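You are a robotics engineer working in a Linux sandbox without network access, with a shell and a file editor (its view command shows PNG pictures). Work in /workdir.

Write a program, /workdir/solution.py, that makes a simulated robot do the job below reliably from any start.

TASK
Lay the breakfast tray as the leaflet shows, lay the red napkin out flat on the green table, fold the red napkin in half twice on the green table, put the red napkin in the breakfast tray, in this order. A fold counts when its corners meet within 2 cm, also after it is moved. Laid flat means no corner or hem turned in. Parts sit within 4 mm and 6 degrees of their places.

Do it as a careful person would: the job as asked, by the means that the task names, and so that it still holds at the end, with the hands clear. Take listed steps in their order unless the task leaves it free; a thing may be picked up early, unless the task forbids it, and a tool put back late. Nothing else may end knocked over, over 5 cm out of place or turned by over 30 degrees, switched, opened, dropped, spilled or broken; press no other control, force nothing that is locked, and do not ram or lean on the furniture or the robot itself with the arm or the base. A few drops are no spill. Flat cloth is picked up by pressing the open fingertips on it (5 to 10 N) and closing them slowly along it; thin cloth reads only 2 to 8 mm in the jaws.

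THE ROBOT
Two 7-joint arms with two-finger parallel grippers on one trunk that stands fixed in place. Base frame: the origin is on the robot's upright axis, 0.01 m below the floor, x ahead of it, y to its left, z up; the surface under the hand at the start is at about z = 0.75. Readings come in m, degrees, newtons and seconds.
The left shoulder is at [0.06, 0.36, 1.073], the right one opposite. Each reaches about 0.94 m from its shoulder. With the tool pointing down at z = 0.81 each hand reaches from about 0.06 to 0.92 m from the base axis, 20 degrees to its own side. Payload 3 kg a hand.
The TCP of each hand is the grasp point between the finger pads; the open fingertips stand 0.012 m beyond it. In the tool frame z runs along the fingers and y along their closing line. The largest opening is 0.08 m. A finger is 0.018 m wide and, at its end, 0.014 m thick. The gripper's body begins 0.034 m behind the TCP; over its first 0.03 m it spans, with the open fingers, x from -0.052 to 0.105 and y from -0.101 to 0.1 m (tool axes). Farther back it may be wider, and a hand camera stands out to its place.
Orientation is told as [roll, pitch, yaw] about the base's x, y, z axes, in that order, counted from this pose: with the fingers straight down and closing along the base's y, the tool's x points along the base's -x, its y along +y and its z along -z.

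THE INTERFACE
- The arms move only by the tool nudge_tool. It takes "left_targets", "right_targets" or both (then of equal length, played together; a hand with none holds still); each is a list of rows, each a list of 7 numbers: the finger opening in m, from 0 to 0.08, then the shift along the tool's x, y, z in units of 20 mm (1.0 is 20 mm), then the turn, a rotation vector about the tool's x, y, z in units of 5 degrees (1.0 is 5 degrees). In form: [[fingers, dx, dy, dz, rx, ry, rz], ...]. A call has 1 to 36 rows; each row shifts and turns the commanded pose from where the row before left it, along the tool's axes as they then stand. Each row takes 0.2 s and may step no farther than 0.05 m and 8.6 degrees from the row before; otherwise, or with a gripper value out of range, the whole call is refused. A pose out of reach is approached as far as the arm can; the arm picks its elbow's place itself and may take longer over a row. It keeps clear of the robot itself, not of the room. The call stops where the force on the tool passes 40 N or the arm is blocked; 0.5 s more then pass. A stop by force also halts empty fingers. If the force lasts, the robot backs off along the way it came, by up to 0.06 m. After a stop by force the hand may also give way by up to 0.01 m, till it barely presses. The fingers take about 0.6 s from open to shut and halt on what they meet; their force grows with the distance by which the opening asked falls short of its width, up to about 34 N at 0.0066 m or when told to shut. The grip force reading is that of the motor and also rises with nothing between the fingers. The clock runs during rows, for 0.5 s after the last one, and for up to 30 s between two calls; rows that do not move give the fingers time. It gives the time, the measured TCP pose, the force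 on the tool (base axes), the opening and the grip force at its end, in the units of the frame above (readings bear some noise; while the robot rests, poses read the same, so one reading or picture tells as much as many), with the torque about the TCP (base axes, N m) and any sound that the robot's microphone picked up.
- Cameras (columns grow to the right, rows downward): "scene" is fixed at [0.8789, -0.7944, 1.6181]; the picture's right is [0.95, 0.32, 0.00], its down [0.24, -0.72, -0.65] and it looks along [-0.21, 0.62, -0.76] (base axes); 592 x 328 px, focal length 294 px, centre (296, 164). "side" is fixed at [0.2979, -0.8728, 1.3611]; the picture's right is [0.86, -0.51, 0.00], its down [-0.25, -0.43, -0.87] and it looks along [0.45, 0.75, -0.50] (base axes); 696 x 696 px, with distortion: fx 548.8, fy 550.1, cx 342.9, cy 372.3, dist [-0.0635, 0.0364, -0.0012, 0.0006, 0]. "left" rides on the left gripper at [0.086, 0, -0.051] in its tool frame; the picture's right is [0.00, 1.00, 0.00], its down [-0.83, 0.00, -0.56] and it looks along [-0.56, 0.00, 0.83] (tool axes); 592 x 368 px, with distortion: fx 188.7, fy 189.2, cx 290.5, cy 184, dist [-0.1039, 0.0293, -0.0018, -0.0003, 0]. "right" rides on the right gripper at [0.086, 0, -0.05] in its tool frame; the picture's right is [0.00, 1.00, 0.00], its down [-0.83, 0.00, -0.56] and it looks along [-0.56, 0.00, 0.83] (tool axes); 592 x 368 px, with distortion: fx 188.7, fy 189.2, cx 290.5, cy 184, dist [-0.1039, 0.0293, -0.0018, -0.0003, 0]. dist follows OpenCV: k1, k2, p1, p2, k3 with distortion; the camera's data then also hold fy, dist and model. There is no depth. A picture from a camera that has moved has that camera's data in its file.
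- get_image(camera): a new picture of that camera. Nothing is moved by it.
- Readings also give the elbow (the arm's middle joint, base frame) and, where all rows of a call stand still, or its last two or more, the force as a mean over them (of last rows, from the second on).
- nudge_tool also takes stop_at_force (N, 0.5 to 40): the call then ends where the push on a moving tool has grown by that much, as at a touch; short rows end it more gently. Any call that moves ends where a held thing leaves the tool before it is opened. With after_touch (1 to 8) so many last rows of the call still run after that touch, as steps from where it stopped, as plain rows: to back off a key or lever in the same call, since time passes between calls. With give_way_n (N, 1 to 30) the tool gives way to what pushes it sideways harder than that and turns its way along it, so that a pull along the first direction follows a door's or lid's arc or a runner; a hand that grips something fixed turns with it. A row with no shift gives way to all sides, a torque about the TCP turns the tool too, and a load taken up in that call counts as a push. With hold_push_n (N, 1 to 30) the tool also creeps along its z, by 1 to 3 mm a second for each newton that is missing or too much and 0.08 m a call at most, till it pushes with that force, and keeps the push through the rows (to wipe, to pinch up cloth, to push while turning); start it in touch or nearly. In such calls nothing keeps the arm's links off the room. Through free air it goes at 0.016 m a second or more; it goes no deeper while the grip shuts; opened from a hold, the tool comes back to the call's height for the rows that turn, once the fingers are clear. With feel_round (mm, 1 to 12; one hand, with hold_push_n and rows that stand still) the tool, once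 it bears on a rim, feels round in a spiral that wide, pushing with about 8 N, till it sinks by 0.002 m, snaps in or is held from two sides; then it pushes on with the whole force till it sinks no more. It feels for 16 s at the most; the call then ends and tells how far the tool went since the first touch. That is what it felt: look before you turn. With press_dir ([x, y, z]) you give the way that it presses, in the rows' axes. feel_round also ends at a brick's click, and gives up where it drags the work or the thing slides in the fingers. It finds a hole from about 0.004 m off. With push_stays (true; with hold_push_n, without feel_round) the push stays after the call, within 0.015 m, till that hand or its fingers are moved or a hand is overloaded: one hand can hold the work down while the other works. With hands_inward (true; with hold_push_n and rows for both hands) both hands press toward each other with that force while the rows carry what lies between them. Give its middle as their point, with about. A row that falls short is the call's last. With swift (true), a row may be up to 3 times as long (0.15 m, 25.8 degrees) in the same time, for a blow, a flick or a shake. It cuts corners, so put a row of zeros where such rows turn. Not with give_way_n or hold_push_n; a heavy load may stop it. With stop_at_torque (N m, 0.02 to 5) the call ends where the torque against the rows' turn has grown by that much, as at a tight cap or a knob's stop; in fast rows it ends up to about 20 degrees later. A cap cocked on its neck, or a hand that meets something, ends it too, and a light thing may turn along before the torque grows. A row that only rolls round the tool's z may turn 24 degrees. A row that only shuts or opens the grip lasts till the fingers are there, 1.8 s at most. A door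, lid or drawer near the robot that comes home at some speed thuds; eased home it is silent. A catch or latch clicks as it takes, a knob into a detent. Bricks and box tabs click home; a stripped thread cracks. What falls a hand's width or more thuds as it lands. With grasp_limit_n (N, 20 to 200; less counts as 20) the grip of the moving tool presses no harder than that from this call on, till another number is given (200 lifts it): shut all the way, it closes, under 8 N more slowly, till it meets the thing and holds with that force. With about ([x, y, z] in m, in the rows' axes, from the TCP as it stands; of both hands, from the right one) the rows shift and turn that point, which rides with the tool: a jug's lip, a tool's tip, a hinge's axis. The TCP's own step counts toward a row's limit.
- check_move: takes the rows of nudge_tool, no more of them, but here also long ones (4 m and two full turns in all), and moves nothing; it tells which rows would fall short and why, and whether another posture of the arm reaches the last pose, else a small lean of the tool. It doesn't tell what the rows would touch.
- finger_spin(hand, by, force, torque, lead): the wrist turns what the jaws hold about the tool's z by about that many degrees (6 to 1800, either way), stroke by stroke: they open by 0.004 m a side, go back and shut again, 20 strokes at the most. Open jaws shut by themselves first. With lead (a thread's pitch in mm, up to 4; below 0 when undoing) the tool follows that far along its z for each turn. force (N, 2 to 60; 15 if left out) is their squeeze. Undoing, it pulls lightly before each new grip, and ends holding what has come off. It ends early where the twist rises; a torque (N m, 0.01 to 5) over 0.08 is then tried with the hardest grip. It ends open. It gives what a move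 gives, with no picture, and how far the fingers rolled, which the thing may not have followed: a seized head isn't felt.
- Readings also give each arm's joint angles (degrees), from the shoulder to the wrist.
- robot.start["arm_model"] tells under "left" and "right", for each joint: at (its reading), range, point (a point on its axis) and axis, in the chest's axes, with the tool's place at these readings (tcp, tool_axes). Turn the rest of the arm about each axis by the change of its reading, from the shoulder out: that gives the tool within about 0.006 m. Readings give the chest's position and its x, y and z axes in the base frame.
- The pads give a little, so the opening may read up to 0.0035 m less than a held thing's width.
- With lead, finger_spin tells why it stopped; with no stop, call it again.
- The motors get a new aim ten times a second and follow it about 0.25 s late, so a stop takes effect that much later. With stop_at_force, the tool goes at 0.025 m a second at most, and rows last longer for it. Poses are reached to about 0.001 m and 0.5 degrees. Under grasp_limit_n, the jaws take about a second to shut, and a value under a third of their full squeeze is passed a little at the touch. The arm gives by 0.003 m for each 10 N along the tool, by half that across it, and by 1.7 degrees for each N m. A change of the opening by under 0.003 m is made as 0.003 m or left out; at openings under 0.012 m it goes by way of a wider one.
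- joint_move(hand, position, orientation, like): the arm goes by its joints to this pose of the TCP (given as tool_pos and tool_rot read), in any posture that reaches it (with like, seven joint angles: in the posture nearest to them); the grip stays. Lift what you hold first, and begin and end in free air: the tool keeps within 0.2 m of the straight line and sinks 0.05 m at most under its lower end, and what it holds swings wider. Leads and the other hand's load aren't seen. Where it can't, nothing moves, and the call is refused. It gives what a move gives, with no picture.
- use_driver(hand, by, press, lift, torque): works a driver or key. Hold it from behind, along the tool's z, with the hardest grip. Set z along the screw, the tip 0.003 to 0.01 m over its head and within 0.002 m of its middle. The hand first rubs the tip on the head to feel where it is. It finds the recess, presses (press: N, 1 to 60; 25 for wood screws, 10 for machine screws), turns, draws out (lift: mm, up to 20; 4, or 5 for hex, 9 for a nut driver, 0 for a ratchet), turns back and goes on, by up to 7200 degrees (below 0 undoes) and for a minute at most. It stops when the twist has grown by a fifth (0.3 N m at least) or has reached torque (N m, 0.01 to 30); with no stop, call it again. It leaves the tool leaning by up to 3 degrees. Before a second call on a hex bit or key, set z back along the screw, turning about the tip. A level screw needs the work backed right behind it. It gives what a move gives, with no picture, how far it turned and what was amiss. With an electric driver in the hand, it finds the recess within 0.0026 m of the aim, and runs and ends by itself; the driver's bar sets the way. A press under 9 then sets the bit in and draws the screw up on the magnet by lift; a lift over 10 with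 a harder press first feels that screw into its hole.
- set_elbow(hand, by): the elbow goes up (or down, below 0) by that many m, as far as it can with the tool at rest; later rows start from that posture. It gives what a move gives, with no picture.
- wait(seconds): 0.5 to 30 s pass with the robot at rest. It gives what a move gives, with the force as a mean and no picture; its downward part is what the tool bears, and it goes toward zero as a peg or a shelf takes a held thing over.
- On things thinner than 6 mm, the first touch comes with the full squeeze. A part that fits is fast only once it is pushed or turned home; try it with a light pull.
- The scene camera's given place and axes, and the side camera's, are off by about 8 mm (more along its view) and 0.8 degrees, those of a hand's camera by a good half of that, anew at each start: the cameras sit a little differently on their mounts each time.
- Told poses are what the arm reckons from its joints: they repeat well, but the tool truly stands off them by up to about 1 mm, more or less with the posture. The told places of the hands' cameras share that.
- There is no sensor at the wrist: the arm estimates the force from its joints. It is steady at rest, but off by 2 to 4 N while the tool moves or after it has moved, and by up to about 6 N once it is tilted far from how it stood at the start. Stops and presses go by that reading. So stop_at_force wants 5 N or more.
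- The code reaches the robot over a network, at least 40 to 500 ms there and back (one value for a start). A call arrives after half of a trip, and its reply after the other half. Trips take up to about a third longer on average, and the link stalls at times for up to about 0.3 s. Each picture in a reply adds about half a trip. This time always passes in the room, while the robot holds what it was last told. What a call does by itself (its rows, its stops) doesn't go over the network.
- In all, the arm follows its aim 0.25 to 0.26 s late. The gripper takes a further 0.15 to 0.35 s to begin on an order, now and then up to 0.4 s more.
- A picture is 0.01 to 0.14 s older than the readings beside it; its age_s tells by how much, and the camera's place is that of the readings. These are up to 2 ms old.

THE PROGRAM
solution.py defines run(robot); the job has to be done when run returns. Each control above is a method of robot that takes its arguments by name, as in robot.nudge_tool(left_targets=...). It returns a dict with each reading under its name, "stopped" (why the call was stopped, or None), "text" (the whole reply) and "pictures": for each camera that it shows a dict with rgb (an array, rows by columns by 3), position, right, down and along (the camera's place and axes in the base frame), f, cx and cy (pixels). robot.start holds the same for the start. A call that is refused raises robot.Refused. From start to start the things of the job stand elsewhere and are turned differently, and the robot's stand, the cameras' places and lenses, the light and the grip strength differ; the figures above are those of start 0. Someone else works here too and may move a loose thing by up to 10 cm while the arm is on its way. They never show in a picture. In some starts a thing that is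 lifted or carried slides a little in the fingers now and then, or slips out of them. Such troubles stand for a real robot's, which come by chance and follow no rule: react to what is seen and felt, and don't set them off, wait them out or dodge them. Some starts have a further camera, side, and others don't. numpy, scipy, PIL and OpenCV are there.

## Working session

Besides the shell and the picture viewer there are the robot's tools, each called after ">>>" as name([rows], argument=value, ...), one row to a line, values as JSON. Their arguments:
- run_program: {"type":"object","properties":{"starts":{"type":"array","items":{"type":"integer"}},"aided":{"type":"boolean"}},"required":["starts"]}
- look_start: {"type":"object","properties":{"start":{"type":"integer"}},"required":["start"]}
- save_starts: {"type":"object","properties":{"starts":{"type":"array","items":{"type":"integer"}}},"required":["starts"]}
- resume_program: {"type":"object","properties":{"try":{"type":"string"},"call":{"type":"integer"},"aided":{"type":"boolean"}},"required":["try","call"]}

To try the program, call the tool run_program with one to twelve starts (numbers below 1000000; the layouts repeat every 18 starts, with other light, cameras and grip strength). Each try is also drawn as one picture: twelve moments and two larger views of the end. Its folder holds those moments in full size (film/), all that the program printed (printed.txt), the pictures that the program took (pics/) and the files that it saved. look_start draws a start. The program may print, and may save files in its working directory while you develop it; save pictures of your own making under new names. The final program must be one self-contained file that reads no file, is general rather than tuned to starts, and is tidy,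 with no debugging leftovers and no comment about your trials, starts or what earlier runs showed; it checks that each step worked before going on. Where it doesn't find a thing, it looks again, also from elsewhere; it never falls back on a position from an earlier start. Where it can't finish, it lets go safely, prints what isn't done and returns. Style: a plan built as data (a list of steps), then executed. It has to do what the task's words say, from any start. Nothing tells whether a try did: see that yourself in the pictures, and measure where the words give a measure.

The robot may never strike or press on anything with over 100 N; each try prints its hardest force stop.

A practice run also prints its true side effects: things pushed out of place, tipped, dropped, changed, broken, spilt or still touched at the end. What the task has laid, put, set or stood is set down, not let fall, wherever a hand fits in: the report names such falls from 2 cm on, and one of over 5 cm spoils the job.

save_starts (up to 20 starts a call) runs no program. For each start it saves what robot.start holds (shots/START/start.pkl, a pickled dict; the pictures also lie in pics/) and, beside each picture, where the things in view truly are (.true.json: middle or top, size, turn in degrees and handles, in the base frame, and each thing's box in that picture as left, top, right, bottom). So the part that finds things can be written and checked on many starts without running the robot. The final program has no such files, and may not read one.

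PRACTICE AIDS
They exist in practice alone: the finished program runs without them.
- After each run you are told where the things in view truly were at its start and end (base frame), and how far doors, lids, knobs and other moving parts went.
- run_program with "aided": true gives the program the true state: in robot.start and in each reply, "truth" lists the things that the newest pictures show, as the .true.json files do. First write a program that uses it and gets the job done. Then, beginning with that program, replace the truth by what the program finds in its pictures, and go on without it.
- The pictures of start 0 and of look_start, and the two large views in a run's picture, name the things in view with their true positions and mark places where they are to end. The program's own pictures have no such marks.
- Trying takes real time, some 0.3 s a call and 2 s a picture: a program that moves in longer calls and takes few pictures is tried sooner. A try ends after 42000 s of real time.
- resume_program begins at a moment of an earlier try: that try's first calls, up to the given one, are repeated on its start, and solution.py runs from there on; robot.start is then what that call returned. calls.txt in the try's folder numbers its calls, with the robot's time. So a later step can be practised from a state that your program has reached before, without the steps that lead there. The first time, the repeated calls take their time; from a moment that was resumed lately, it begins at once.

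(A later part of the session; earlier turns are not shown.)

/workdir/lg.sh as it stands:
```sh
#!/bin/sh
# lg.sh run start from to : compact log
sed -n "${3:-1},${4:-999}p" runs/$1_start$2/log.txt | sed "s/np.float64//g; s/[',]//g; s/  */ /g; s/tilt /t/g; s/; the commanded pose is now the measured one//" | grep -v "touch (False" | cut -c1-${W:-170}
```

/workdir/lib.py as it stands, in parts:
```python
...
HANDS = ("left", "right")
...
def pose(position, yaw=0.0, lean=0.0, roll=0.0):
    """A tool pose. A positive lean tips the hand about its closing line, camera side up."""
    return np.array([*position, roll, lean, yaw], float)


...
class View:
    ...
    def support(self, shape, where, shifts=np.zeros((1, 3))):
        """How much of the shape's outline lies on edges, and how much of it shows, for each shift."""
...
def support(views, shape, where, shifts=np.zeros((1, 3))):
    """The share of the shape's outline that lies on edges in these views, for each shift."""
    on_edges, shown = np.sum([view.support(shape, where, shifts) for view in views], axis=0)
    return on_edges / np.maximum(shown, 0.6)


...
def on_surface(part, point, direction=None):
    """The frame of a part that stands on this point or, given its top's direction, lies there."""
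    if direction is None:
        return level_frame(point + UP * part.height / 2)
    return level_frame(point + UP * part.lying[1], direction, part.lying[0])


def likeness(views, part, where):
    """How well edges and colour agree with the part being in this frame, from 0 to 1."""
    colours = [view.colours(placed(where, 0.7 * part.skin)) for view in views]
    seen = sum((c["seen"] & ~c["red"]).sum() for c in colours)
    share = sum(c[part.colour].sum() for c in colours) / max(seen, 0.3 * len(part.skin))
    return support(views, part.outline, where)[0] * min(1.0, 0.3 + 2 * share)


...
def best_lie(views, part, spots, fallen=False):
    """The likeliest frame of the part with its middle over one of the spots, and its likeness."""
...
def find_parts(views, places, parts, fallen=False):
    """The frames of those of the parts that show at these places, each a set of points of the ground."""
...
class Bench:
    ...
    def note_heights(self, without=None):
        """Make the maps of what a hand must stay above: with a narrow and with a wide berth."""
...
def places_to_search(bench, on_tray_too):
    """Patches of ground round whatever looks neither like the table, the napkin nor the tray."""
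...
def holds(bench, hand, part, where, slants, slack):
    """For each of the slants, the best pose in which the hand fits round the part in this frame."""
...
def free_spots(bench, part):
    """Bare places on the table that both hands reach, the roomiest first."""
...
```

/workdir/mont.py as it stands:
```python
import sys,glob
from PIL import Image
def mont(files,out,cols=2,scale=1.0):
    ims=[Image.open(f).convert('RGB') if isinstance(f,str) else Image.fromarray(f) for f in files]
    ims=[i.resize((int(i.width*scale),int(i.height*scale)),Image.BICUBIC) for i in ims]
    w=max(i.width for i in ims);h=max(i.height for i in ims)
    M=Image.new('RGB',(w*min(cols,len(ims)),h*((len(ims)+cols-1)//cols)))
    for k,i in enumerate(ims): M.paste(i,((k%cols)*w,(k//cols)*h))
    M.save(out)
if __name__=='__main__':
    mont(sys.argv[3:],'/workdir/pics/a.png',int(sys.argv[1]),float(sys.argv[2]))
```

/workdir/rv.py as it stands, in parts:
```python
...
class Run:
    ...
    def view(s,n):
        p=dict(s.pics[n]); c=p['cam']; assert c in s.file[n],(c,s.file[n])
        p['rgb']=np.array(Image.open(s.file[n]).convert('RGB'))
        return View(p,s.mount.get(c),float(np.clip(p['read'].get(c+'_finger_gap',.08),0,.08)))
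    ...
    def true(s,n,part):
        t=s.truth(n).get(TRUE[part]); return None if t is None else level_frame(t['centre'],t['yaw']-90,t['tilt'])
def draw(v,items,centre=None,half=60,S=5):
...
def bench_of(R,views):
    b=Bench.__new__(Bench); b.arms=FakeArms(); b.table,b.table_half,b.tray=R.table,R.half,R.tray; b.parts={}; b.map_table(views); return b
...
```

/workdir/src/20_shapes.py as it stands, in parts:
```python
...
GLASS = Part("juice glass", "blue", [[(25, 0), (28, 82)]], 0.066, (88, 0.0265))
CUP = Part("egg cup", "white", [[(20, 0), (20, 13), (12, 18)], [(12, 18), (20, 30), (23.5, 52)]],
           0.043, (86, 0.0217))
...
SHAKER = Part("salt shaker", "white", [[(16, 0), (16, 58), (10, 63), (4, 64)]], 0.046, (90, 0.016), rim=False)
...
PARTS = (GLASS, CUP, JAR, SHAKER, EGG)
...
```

>>> run_program(starts=[1,2,3,4,5,7,8,9,11,12], aided=true)

```text
start 1: the program ran to its end; ended at 568 s after 284 calls; force stops 0; side effects: none; picture: runs/011_start1/film.png
truly, at the start (base frame, m): blue juice glass middle [0.432, -0.012, 0.784], turned -88.0 degrees; white egg cup middle [0.528, 0.131, 0.769], turned -163.0 degrees; small honey jar middle [0.364, 0.11, 0.766], turned -6.0 degrees; salt shaker middle [0.704, 0.238, 0.775], turned -78.0 degrees; white egg middle [0.684, 0.071, 0.762], turned 84.0 degrees; red napkin middle [0.61, -0.161, 0.763], its own corners [[0.535, -0.102, 0.744], [0.519, -0.187, 0.747], [0.594, -0.206, 0.767], [0.702, -0.129, 0.743]], 27% lying open; green table top [0.661, -0.168, 0.743], turned -78.0 degrees; breakfast tray top [0.546, -0.524, 0.749], turned -78.0 degrees; breakfast tray middle [0.579, -0.517, 0.752], turned -78.0 degrees; egg rest middle [0.333, 0.183, 0.75], turned -78.0 degrees
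truly, at the end (base frame, m): blue juice glass middle [0.681, -0.415, 0.79], turned -88.0 degrees; white egg cup middle [0.694, -0.474, 0.775], turned 122.0 degrees; small honey jar middle [0.704, -0.53, 0.772], turned 54.0 degrees; salt shaker middle [0.714, -0.579, 0.781], turned 0.0 degrees; white egg middle [0.375, -0.068, 0.762], turned 84.0 degrees; red napkin middle [0.61, -0.161, 0.763], its own corners [[0.535, -0.102, 0.744], [0.519, -0.187, 0.747], [0.594, -0.206, 0.767], [0.702, -0.129, 0.743]], 27% lying open; green table top [0.661, -0.168, 0.743], turned -78.0 degrees; breakfast tray top [0.546, -0.524, 0.749], turned -78.0 degrees; egg rest middle [0.333, 0.183, 0.75], turned -78.0 degrees
the tray is no longer where it was
the tray is no longer where it was
the tray is no longer where it was
the tray is no longer where it was
the tray is no longer where it was
the tray is no longer where it was

start 2: the program ran to its end; ended at 843 s after 381 calls; force stops 0; side effects: none; picture: runs/011_start2/film.png
truly, at the start (base frame, m): blue juice glass middle [0.755, 0.413, 0.78], turned 133.0 degrees; white egg cup middle [0.455, 0.335, 0.765], turned -88.0 degrees; small honey jar middle [0.609, 0.254, 0.762], turned -82.0 degrees; salt shaker middle [0.509, 0.405, 0.771], turned 140.0 degrees; white egg middle [0.595, 0.382, 0.759], turned 120.0 degrees; red napkin middle [0.642, 0.093, 0.761], its own corners [[0.568, 0.149, 0.748], [0.549, 0.065, 0.745], [0.634, 0.053, 0.764], [0.702, 0.159, 0.739]], 26% lying open; green table top [0.727, 0.054, 0.739], turned -80.0 degrees; breakfast tray top [0.6, -0.297, 0.745], turned -80.0 degrees; egg rest middle [0.411, 0.416, 0.746], turned -80.0 degrees; breakfast tray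 leaflet middle [0.958, -0.16, 0.872], turned -77.0 degrees; breakfast tray middle [0.633, -0.291, 0.748], turned -80.0 degrees
truly, at the end (base frame, m): blue juice glass middle [0.738, -0.193, 0.786], turned 133.0 degrees; white egg cup middle [0.748, -0.25, 0.771], turned 100.0 degrees; small honey jar middle [0.759, -0.306, 0.768], turned -21.0 degrees; salt shaker middle [0.768, -0.358, 0.777], turned -159.0 degrees; white egg middle [0.531, -0.064, 0.759], turned 64.0 degrees; red napkin middle [0.642, 0.093, 0.761], its own corners [[0.568, 0.149, 0.748], [0.549, 0.065, 0.745], [0.634, 0.053, 0.764], [0.702, 0.159, 0.739]], 26% lying open; green table top [0.727, 0.054, 0.739], turned -80.0 degrees; breakfast tray top [0.6, -0.297, 0.745], turned -80.0 degrees; breakfast tray middle [0.633, -0.291, 0.748], turned -80.0 degrees; egg rest middle [0.411, 0.416, 0.746], turned -80.0 degrees; breakfast tray leaflet middle [0.958, -0.16, 0.872], turned -77.0 degrees
the tray is no longer where it was
stopped in row 6 (right hand): the held thing left the tool; the commanded pose is now the measured one
the tray is no longer where it was
the tray is no longer where it was
the tray is no longer where it was
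the tray is no longer where it was
the tray is no longer where it was
the tray is no longer where it was

start 3: the program ran to its end; ended at 772 s after 226 calls; force stops 0; side effects: none; picture: runs/011_start3/film.png
truly, at the start (base frame, m): blue juice glass middle [0.718, 0.259, 0.786], turned -34.0 degrees; white egg cup middle [0.408, 0.208, 0.771], turned -177.0 degrees; small honey jar middle [0.521, 0.165, 0.768], turned 128.0 degrees; salt shaker middle [0.303, 0.174, 0.777], turned 156.0 degrees; white egg middle [0.591, 0.225, 0.765], turned -167.0 degrees; red napkin middle [0.551, -0.111, 0.767], its own corners [[0.526, 0.005, 0.765], [0.463, -0.12, 0.748], [0.529, -0.16, 0.769], [0.643, -0.103, 0.745]], 26% lying open; green table top [0.6, -0.063, 0.745], turned -87.0 degrees; breakfast tray top [0.432, -0.397, 0.751], turned -87.0 degrees; breakfast tray leaflet middle [0.792, -0.306, 0.877], turned -89.0 degrees; breakfast tray middle [0.466, -0.395, 0.754], turned -87.0 degrees
truly, at the end (base frame, m): blue juice glass middle [0.583, -0.311, 0.792], turned -35.0 degrees; white egg cup middle [0.586, -0.368, 0.777], turned 78.0 degrees; small honey jar middle [0.589, -0.426, 0.774], turned 173.0 degrees; salt shaker middle [0.303, 0.174, 0.777], turned 156.0 degrees; white egg middle [0.591, 0.225, 0.765], turned -167.0 degrees; red napkin middle [0.551, -0.111, 0.767], its own corners [[0.526, 0.005, 0.765], [0.463, -0.12, 0.748], [0.529, -0.16, 0.769], [0.643, -0.103, 0.745]], 26% lying open; green table top [0.6, -0.063, 0.745], turned -87.0 degrees; breakfast tray top [0.432, -0.397, 0.751], turned -87.0 degrees; breakfast tray middle [0.466, -0.395, 0.754], turned -87.0 degrees; breakfast tray leaflet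 middle [0.792, -0.306, 0.877], turned -89.0 degrees
the salt shaker is nowhere to be seen
the salt shaker is nowhere to be seen
the salt shaker is nowhere to be seen
the salt shaker is nowhere to be seen
the salt shaker is nowhere to be seen
the salt shaker is nowhere to be seen

start 4: the program ran to its end; ended at 367 s after 190 calls; force stops 0; side effects: none; picture: runs/011_start4/film.png
truly, at the start (base frame, m): blue juice glass middle [0.539, 0.211, 0.773], turned -38.0 degrees; white egg cup middle [0.732, 0.215, 0.758], turned -127.0 degrees; small honey jar middle [0.532, 0.292, 0.755], turned -101.0 degrees; salt shaker middle [0.619, 0.324, 0.764], turned -69.0 degrees; white egg middle [0.762, 0.307, 0.752], turned -45.0 degrees; red napkin middle [0.632, -0.028, 0.754], its own corners [[0.583, 0.066, 0.733], [0.535, -0.026, 0.741], [0.603, -0.159, 0.733], [0.708, 0.007, 0.733]], 28% lying open; green table top [0.744, -0.025, 0.732], turned -96.0 degrees; breakfast tray top [0.527, -0.329, 0.738], turned -96.0 degrees; egg rest middle [0.538, 0.409, 0.739], turned -96.0 degrees; breakfast tray middle [0.561, -0.333, 0.741], turned -96.0 degrees; breakfast tray leaflet middle [0.937, -0.257, 0.865], turned -94.0 degrees
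truly, at the end (base frame, m): blue juice glass middle [0.688, -0.266, 0.779], turned -37.0 degrees; white egg cup middle [0.682, -0.325, 0.764], turned 143.0 degrees; small honey jar middle [0.676, -0.382, 0.761], turned -55.0 degrees; salt shaker middle [0.671, -0.434, 0.77], turned -9.0 degrees; white egg middle [0.682, -0.325, 0.803], turned -156.0 degrees; red napkin middle [0.632, -0.028, 0.754], its own corners [[0.583, 0.066, 0.733], [0.535, -0.026, 0.741], [0.603, -0.159, 0.733], [0.708, 0.007, 0.733]], 28% lying open; green table top [0.744, -0.025, 0.732], turned -96.0 degrees; breakfast tray top [0.526, -0.33, 0.738], turned -96.0 degrees; egg rest middle [0.538, 0.409, 0.739], turned -96.0 degrees; breakfast tray middle [0.56, -0.333, 0.741], turned -96.0 degrees
laid

start 5: the program ran to its end; ended at 553 s after 285 calls; force stops 0; side effects: none; picture: runs/011_start5/film.png
truly, at the start (base frame, m): blue juice glass middle [0.608, 0.106, 0.788], turned 62.0 degrees; white egg cup middle [0.808, 0.169, 0.773], turned 113.0 degrees; small honey jar middle [0.694, 0.242, 0.77], turned -146.0 degrees; salt shaker middle [0.564, 0.214, 0.779], turned -49.0 degrees; white egg middle [0.412, 0.123, 0.767], turned 116.0 degrees; red napkin middle [0.566, -0.08, 0.768], its own corners [[0.534, 0.011, 0.751], [0.477, -0.071, 0.75], [0.527, -0.112, 0.773], [0.64, -0.084, 0.748]], 25% lying open; green table top [0.666, -0.147, 0.747], turned -101.0 degrees; breakfast tray top [0.422, -0.43, 0.753], turned -101.0 degrees; breakfast tray middle [0.456, -0.437, 0.756], turned -101.0 degrees; breakfast tray leaflet middle [0.816, -0.408, 0.88], turned -103.0 degrees; egg rest middle [0.5, 0.304, 0.754], turned -101.0 degrees
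truly, at the end (base frame, m): blue juice glass middle [0.589, -0.382, 0.794], turned 62.0 degrees; white egg cup middle [0.577, -0.439, 0.779], turned -8.0 degrees; small honey jar middle [0.566, -0.496, 0.776], turned -116.0 degrees; salt shaker middle [0.558, -0.547, 0.785], turned -19.0 degrees; white egg middle [0.417, 0.124, 0.767], turned 123.0 degrees; red napkin middle [0.566, -0.08, 0.768], its own corners [[0.534, 0.011, 0.751], [0.477, -0.071, 0.75], [0.527, -0.112, 0.773], [0.64, -0.084, 0.748]], 25% lying open; green table top [0.666, -0.147, 0.747], turned -101.0 degrees; breakfast tray top [0.422, -0.43, 0.753], turned -101.0 degrees; egg rest middle [0.5, 0.304, 0.754], turned -101.0 degrees
the tray is no longer where it was
the tray is no longer where it was
the tray is no longer where it was
the tray is no longer where it was
the tray is no longer where it was
the tray is no longer where it was

start 7: the program ran to its end; ended at 610 s after 277 calls; force stops 0; side effects: none; picture: runs/011_start7/film.png
truly, at the start (base frame, m): blue juice glass middle [0.682, 0.247, 0.79], turned -34.0 degrees; white egg cup middle [0.599, 0.129, 0.775], turned 44.0 degrees; small honey jar middle [0.743, 0.006, 0.772], turned -94.0 degrees; salt shaker middle [0.455, 0.145, 0.781], turned -88.0 degrees; white egg middle [0.517, 0.248, 0.768], turned 46.0 degrees; red napkin middle [0.606, -0.141, 0.769], its own corners [[0.62, -0.041, 0.756], [0.515, -0.115, 0.753], [0.532, -0.257, 0.749], [0.705, -0.144, 0.749]], 31% lying open; green table top [0.658, -0.129, 0.749], turned -88.0 degrees; breakfast tray top [0.488, -0.461, 0.755], turned -88.0 degrees; egg rest middle [0.391, 0.27, 0.756], turned -88.0 degrees; breakfast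 tray middle [0.522, -0.46, 0.758], turned -88.0 degrees
truly, at the end (base frame, m): blue juice glass middle [0.638, -0.376, 0.796], turned -35.0 degrees; white egg cup middle [0.642, -0.434, 0.781], turned -61.0 degrees; small honey jar middle [0.645, -0.491, 0.778], turned -49.0 degrees; salt shaker middle [0.646, -0.544, 0.787], turned -43.0 degrees; white egg middle [0.506, 0.243, 0.768], turned 40.0 degrees; red napkin middle [0.606, -0.141, 0.769], its own corners [[0.62, -0.041, 0.756], [0.515, -0.115, 0.753], [0.532, -0.257, 0.749], [0.705, -0.144, 0.749]], 31% lying open; green table top [0.658, -0.129, 0.749], turned -88.0 degrees; breakfast tray top [0.488, -0.461, 0.755], turned -88.0 degrees; egg rest middle [0.391, 0.27, 0.756], turned -88.0 degrees
the tray is no longer where it was
the tray is no longer where it was
the tray is no longer where it was
the tray is no longer where it was
the tray is no longer where it was
the tray is no longer where it was

start 8: the program ran to its end; ended at 619 s after 313 calls; force stops 0; side effects: none; picture: runs/011_start8/film.png
truly, at the start (base frame, m): blue juice glass middle [0.684, 0.289, 0.785], turned -95.0 degrees; white egg cup middle [0.555, 0.289, 0.77], turned -84.0 degrees; small honey jar middle [0.484, 0.188, 0.767], turned -155.0 degrees; salt shaker middle [0.777, 0.237, 0.776], turned 175.0 degrees; white egg middle [0.412, 0.022, 0.764], turned 4.0 degrees; red napkin middle [0.546, -0.047, 0.766], its own corners [[0.501, 0.039, 0.745], [0.456, -0.044, 0.751], [0.526, -0.077, 0.787], [0.648, -0.014, 0.745]], 27% lying open; green table top [0.648, -0.122, 0.744], turned -95.0 degrees; breakfast tray top [0.435, -0.429, 0.75], turned -95.0 degrees; breakfast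 tray middle [0.469, -0.432, 0.753], turned -95.0 degrees; egg rest middle [0.435, 0.309, 0.751], turned -95.0 degrees; breakfast tray leaflet middle [0.852, -0.369, 0.877], turned -97.0 degrees
truly, at the end (base frame, m): blue juice glass middle [0.595, -0.363, 0.791], turned -95.0 degrees; white egg cup middle [0.59, -0.423, 0.776], turned 174.0 degrees; small honey jar middle [0.586, -0.478, 0.773], turned -111.0 degrees; salt shaker middle [0.582, -0.531, 0.782], turned -141.0 degrees; white egg middle [0.423, -0.203, 0.764], turned 54.0 degrees; red napkin middle [0.546, -0.046, 0.765], its own corners [[0.502, 0.039, 0.745], [0.456, -0.044, 0.751], [0.526, -0.077, 0.787], [0.648, -0.014, 0.745]], 27% lying open; green table top [0.648, -0.122, 0.744], turned -95.0 degrees; breakfast tray top [0.435, -0.429, 0.75], turned -95.0 degrees; breakfast tray middle [0.469, -0.432, 0.753], turned -95.0 degrees; egg rest middle [0.435, 0.309, 0.751], turned -95.0 degrees; breakfast tray leaflet middle [0.852, -0.369, 0.877], turned -97.0 degrees
the tray is no longer where it was
the tray is no longer where it was
the tray is no longer where it was
the tray is no longer where it was
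the tray is no longer where it was
the tray is no longer where it was

start 9: the program ran to its end; ended at 378 s after 209 calls; force stops 0; side effects: none; picture: runs/011_start9/film.png
truly, at the start (base frame, m): blue juice glass middle [0.584, 0.149, 0.774], turned -14.0 degrees; white egg cup middle [0.763, 0.372, 0.759], turned -86.0 degrees; small honey jar middle [0.684, 0.113, 0.756], turned 65.0 degrees; salt shaker middle [0.529, 0.282, 0.765], turned 170.0 degrees; white egg middle [0.365, 0.164, 0.753], turned 11.0 degrees; red napkin middle [0.54, -0.046, 0.753], its own corners [[0.482, 0.032, 0.733], [0.451, -0.057, 0.736], [0.503, -0.097, 0.742], [0.655, -0.046, 0.733]], 28% lying open; green table top [0.649, -0.058, 0.733], turned -86.0 degrees; breakfast tray top [0.489, -0.396, 0.739], turned -86.0 degrees; breakfast tray middle [0.523, -0.394, 0.742], turned -86.0 degrees; breakfast tray leaflet middle [0.883, -0.261, 0.866], turned -88.0 degrees; egg rest middle [0.369, 0.332, 0.74], turned -86.0 degrees
truly, at the end (base frame, m): blue juice glass middle [0.638, -0.305, 0.78], turned -14.0 degrees; white egg cup middle [0.642, -0.364, 0.765], turned 155.0 degrees; small honey jar middle [0.647, -0.42, 0.762], turned 110.0 degrees; salt shaker middle [0.651, -0.473, 0.771], turned -145.0 degrees; white egg middle [0.642, -0.364, 0.803], turned -150.0 degrees; red napkin middle [0.54, -0.046, 0.753], its own corners [[0.482, 0.032, 0.733], [0.451, -0.057, 0.736], [0.503, -0.097, 0.742], [0.655, -0.046, 0.733]], 28% lying open; green table top [0.649, -0.058, 0.733], turned -86.0 degrees; breakfast tray top [0.489, -0.396, 0.739], turned -86.0 degrees; breakfast tray middle [0.523, -0.394, 0.742], turned -86.0 degrees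; breakfast tray leaflet middle [0.883, -0.261, 0.866], turned -88.0 degrees; egg rest middle [0.369, 0.332, 0.74], turned -86.0 degrees
laid

start 11: the program ran to its end; ended at 672 s after 372 calls; force stops 0; side effects: none; picture: runs/011_start11/film.png
truly, at the start (base frame, m): blue juice glass middle [0.801, 0.07, 0.786], turned 138.0 degrees; white egg cup middle [0.811, 0.28, 0.771], turned 107.0 degrees; small honey jar middle [0.427, 0.091, 0.768], turned 57.0 degrees; salt shaker middle [0.62, 0.222, 0.777], turned 9.0 degrees; white egg middle [0.705, 0.186, 0.765], turned -123.0 degrees; red napkin middle [0.663, -0.043, 0.765], its own corners [[0.587, 0.032, 0.757], [0.569, -0.072, 0.748], [0.631, -0.11, 0.766], [0.745, 0.022, 0.746]], 26% lying open; green table top [0.728, -0.083, 0.745], turned -84.0 degrees; breakfast tray top [0.581, -0.427, 0.751], turned -84.0 degrees; egg rest middle [0.433, 0.296, 0.752], turned -84.0 degrees; breakfast tray middle [0.615, -0.423, 0.754], turned -84.0 degrees
truly, at the end (base frame, m): blue juice glass middle [0.725, -0.331, 0.792], turned -155.0 degrees; white egg cup middle [0.734, -0.389, 0.777], turned -84.0 degrees; small honey jar middle [0.74, -0.446, 0.774], turned 102.0 degrees; salt shaker middle [0.745, -0.499, 0.783], turned 54.0 degrees; white egg middle [0.52, -0.216, 0.765], turned 118.0 degrees; red napkin middle [0.663, -0.043, 0.765], its own corners [[0.587, 0.032, 0.757], [0.569, -0.072, 0.748], [0.631, -0.11, 0.766], [0.745, 0.022, 0.746]], 26% lying open; green table top [0.728, -0.083, 0.745], turned -84.0 degrees; breakfast tray top [0.581, -0.427, 0.751], turned -84.0 degrees; breakfast tray middle [0.615, -0.423, 0.754], turned -84.0 degrees; egg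 rest middle [0.433, 0.296, 0.752], turned -84.0 degrees; breakfast tray leaflet middle [0.956, -0.308, 0.878], turned -89.0 degrees
stopped in row 6 (right hand): the held thing left the tool; the commanded pose is now the measured one
stopped in row 6 (right hand): the held thing left the tool; the commanded pose is now the measured one
the tray is no longer where it was
the tray is no longer where it was
the tray is no longer where it was
the tray is no longer where it was
the tray is no longer where it was
the tray is no longer where it was

start 12: the program ran to its end; ended at 313 s after 110 calls; force stops 0; side effects: none; picture: runs/011_start12/film.png
truly, at the start (base frame, m): blue juice glass middle [0.415, 0.173, 0.777], turned 135.0 degrees; white egg cup middle [0.519, 0.329, 0.762], turned 177.0 degrees; small honey jar middle [0.582, 0.159, 0.759], turned 178.0 degrees; salt shaker middle [0.357, 0.264, 0.768], turned 96.0 degrees; white egg middle [0.713, 0.264, 0.756], turned -61.0 degrees; red napkin middle [0.472, 0.002, 0.757], its own corners [[0.479, 0.105, 0.747], [0.388, 0.028, 0.74], [0.431, -0.035, 0.774], [0.567, 0.044, 0.742]], 24% lying open; green table top [0.615, -0.044, 0.736], turned -86.0 degrees; breakfast tray top [0.452, -0.38, 0.742], turned -86.0 degrees; breakfast tray middle [0.486, -0.378, 0.745], turned -86.0 degrees; breakfast tray leaflet middle [0.82, -0.263, 0.869], turned -85.0 degrees; egg rest middle [0.338, 0.349, 0.743], turned -86.0 degrees
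truly, at the end (base frame, m): blue juice glass middle [0.601, -0.291, 0.783], turned 135.0 degrees; white egg cup middle [0.668, 0.154, 0.758], turned -178.0 degrees; small honey jar middle [0.582, 0.159, 0.759], turned 178.0 degrees; salt shaker middle [0.357, 0.264, 0.768], turned 96.0 degrees; white egg middle [0.713, 0.264, 0.756], turned -61.0 degrees; red napkin middle [0.472, 0.002, 0.757], its own corners [[0.479, 0.105, 0.747], [0.388, 0.028, 0.74], [0.431, -0.035, 0.774], [0.567, 0.044, 0.742]], 24% lying open; green table top [0.615, -0.044, 0.736], turned -86.0 degrees; breakfast tray top [0.452, -0.38, 0.742], turned -86.0 degrees; breakfast tray leaflet middle [0.82, -0.263, 0.869], turned -85.0 degrees; breakfast tray middle [0.486, -0.378, 0.745], turned -86.0 degrees; egg rest middle [0.338, 0.349, 0.743], turned -86.0 degrees
the fingers did not close on the egg cup
stopped in row 6 (left hand): the held thing left the tool; the commanded pose is now the measured one
no hand can take the egg cup where it is
no hand can take the egg cup where it is
no hand can take the egg cup where it is
no hand can take the egg cup where it is
```

```bash
cd /workdir && ./lg.sh 011 12 | tail -3; cat > t1.py <<'EOF'
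from rv import *
R=Run('runs/011_start12'); ks=sorted(R.pics)[-4:]; V=[R.view(n) for n in ks]; b=bench_of(R,V)
b.parts={GLASS:R.true(ks[-1],GLASS)}; b.laid={GLASS}; b.parts.update(find_parts(V,places_to_search(b,False),PARTS[1:],True)); b.note_heights(without=CUP)
f=lambda H:{s:(float(round(x.cost,1)),int(x.pose[5])) for s,x in H.items() if s%10==0}
sp=free_spots(b,CUP); print(np.round(sp,2)[:,:2].tolist())
for h in HANDS:
    print(h,f(holds(b,h,CUP,b.parts[CUP],range(-140,160,5),.03)))
    print(h,f(holds(b,h,CUP,on_surface(CUP,sp[0]),range(-140,160,5),.03)))
ims=[draw(V[0],[(CUP.outline,b.parts[CUP],(0,255,0))],b.parts[CUP][:3,3],40,3)]
R=Run('runs/011_start3'); ks=sorted(R.pics)[-14:-10]; V=[R.view(n) for n in ks]; b=bench_of(R,V); t=R.true(ks[-1],SHAKER); b.laid=set()
print([round(float(likeness([v],SHAKER,t)),2) for v in V],[v.support(SHAKER.outline,t) for v in V],[(p.mean(0).round(2),best_lie(V,SHAKER,p)[0].round(2)) for p in places_to_search(b,False)])
ims+=[draw(v,[(SHAKER.outline,t,(0,255,0))],t[:3,3],30,4) for v in V]
mont(ims,'pics/a.png',5)
EOF
OMP_NUM_THREADS=1 python3 t1.py | sed 's/np.float64//g'; for s in 1 2 3 4 5 7 8 9 11 12; do grep -c "touch (True, \[.*, 1[0-9]\.[0-9]\]" runs/011_start$s/log.txt; done | tr '\n' ' '; grep -h SLID runs/011_start*/log.txt | cut -c1-120
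```

```text
[109 281s] locate (egg cup [juice honey egg salt egg c] [669.7 154.8 757.3] t86.0@89 [668. 154. 758.] t86.0@92)
[109 281s] SETBACK in plan_transfer no hand can take the egg cup where it is
[110 313s] END real 793
[[0.67, 0.05], [0.42, 0.18], [0.48, 0.2], [0.39, -0.17], [0.47, 0.25], [0.59, -0.15], [0.35, -0.11], [0.48, -0.16], [0.54, -0.17], [0.67, -0.0]]
left {-70: (2.9, 89), -60: (4.1, 89)}
left {-40: (1.9, -86), -30: (1.4, -11), -20: (0.9, -11), -10: (0.4, -26), 0: (0.0, -26), 10: (0.4, -26), 20: (0.8, -41), 30: (1.4, 33), 40: (1.9, 48), 50: (2.4, 78), 60: (3.1, -146)}
right {}
right {-40: (1.9, -11), -30: (1.4, -11), -20: (0.9, -11), -10: (0.5, 63), 0: (0.0, 33), 10: (0.6, -26), 20: (1.1, -41), 30: (1.6, 123), 40: (2.1, 168), 50: (2.7, 168), 60: (3.2, 153)}
[0.26, 0.42, 0.17, 0.38] [(array([0.258]), array([1.])), (array([0.417]), array([1.])), (array([0.1018]), array([0.4821])), (array([0.3768]), array([1.]))] [(array([ 0.89, -0.14,  0.74]), (0.18)), (array([0.32, 0.34, 0.74]), (0.09)), (array([0.59, 0.22, 0.74]), (0.23)), (array([ 0.71, -0.26,  0.74]), (0.17)), (array([0.28, 0.17, 0.74]), (0.31)), (array([ 0.64, -0.32,  0.75]), (0.06)), (array([0.92, 0.32, 0.74]), (0.01)), (array([0.91, 0.39, 0.74]), (0.02)), (array([0.92, 0.16, 0.74]), (0.02)), (array([0.91, 0.41, 0.74]), (0.01))]
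1 1 0 0 0 0 1 0 0 0 [74 149s] check_hold ('SLID [-2.8 -0.4 13.2] tilt 179.1@179', '[-1.2  0.2 11.7] tilt 179.8@63', 0.041)
[150 290s] check_hold ('SLID [3.1 0.5 3.7] tilt 138.8@176', '[ 2.6 -0.4  3.4] tilt 132.1@-180', 0.0413)
[154 300s] check_hold ('SLID [3.1 0.3 3.3] tilt 135.7@177', '[3.5 1.5 3. ] tilt 135.8@177', 0.0413)
[175 343s] check_hold ('SLID [3.6 0.3 5.8] tilt 144.0@179', '[ 3.3 -1.1  4.5] tilt 134.0@-180', 0.041)
[179 353s] check_hold ('SLID [3.6 0.2 5.1] tilt 135.3@179', '[3.5 0.7 4.1] tilt 135.1@178', 0.041)
[200 397s] check_hold ('SLID [2.6 0.1 5.3] tilt 135.1@-179', '[ 1.7 -0.5  4.8] tilt 133.9@180', 0.0411)
[204 407s] check_hold ('SLID [1.7 0.1 6.5] tilt 135.4@-178', '[2.  0.3 6.2] tilt 135.1@-180', 0.0406)
[254 508s] check_hold ('SLID [2.6 0.2 5.4] tilt 139.6@180', '[2.3 0.9 5.2] tilt 135.9@179', 0.041)
[275 550s] check_hold ('SLID [2.8 0.3 5.2] tilt 135.1@179', '[ 1.5 -0.5  4.6] tilt 133.9@-180', 0.041)
[279 560s] check_hold ('SLID [2.3 0.1 5.8] tilt 135.5@-180', '[2.2 0.8 5.3] tilt 135.0@-180', 0.0405)
[61 119s] check_hold ('SLID [-28.1   0.6  18.8] tilt 125.0@-1', '[-22.8   1.   11.9] tilt 120.1@-0', 0.0549)
[129 262s] check_hold ('SLID [-14.   -0.1   7.8] tilt 119.4@0', '[-14.9   0.    9.4] tilt 120.1@-0', 0.0459)
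[238 450s] check_hold ('SLID [3.6 0.1 3.5] tilt 134.8@180', '[ 4.5 -0.5  3.3] tilt 133.1@-180', 0.0409)
[242 458s] check_hold ('SLID [2.8 0.2 4.4] tilt 135.3@-180', '[ 3.8 -0.4  4.5] tilt 133.0@179', 0.0406)
[313 573s] check_hold ('SLID [3.4 0.1 5.5] tilt 134.7@179', '[3.4 0.  5.2] tilt 133.1@180', 0.0409)
[317 582s] check_hold ('SLID [3.1 0.2 5.6] tilt 135.6@-180', '[ 3.8 -0.6  5.5] tilt 133.1@-180', 0.0409)
[338 615s] check_hold ('SLID [2.5 0.1 5. ] tilt 138.9@179', '[ 3.7 -0.2  4.1] tilt 132.0@-180', 0.0409)
[342 623s] check_hold ('SLID [2.5 0.2 4.6] tilt 135.1@180', '[3.3 0.2 4.8] tilt 131.9@180', 0.0409)
[125 289s] check_hold ('SLID [-14.1   0.1   8.3] tilt 120.1@-0', '[-15.2   0.    9.4] tilt 120.3@1', 0.0449)
[251 559s] check_hold ('SLID [1.6 0.2 5.6] tilt 139.6@178', '[1.4 0.4 5.5] tilt 140.1@180', 0.0409)
[272 602s] check_hold ('SLID [1.7 0.2 4.7] tilt 140.3@-180', '[2.  0.2 4.9] tilt 139.0@-180', 0.0409)
[276 614s] check_hold ('SLID [1.9 0.1 4.7] tilt 139.9@179', '[1.5 0.1 4.9] tilt 139.0@180', 0.0409)
[30 71s] check_hold ('SLID [ 0.1 -0.1 24. ] tilt 178.9@-177', '[ 0.7  1.  23.1] tilt 179.7@-45', 0.0545)
[102 193s] check_hold ('SLID [-3.5 -0.6 13.7] tilt 178.9@168', '[-1.3  0.4 13.8] tilt 179.9@0', 0.0408)
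[142 328s] check_hold ('SLID [ 1.4 -0.5  6.2] tilt 140.7@180', '[ 1.9 -0.5  6.3] tilt 135.1@-179', 0.0406)
[164 373s] check_hold ('SLID [2.5 0.2 5.7] tilt 135.4@179', '[2.8 0.4 6.3] tilt 133.9@180', 0.0409)
[168 383s] check_hold ('SLID [ 1.7 -0.5  7.5] tilt 136.1@-180', '[ 2.7 -0.3  7.7] tilt 134.0@-179', 0.0399)
[246 548s] check_hold ('SLID [ 1.3 -0.4  6. ] tilt 140.6@179', '[ 1.2 -0.9  5.9] tilt 134.2@180', 0.0409)
[174 327s] check_hold ('SLID [2.2 0.1 6.3] tilt 140.5@-179', '[1.4 0.2 6.5] tilt 140.2@180', 0.0408)
```

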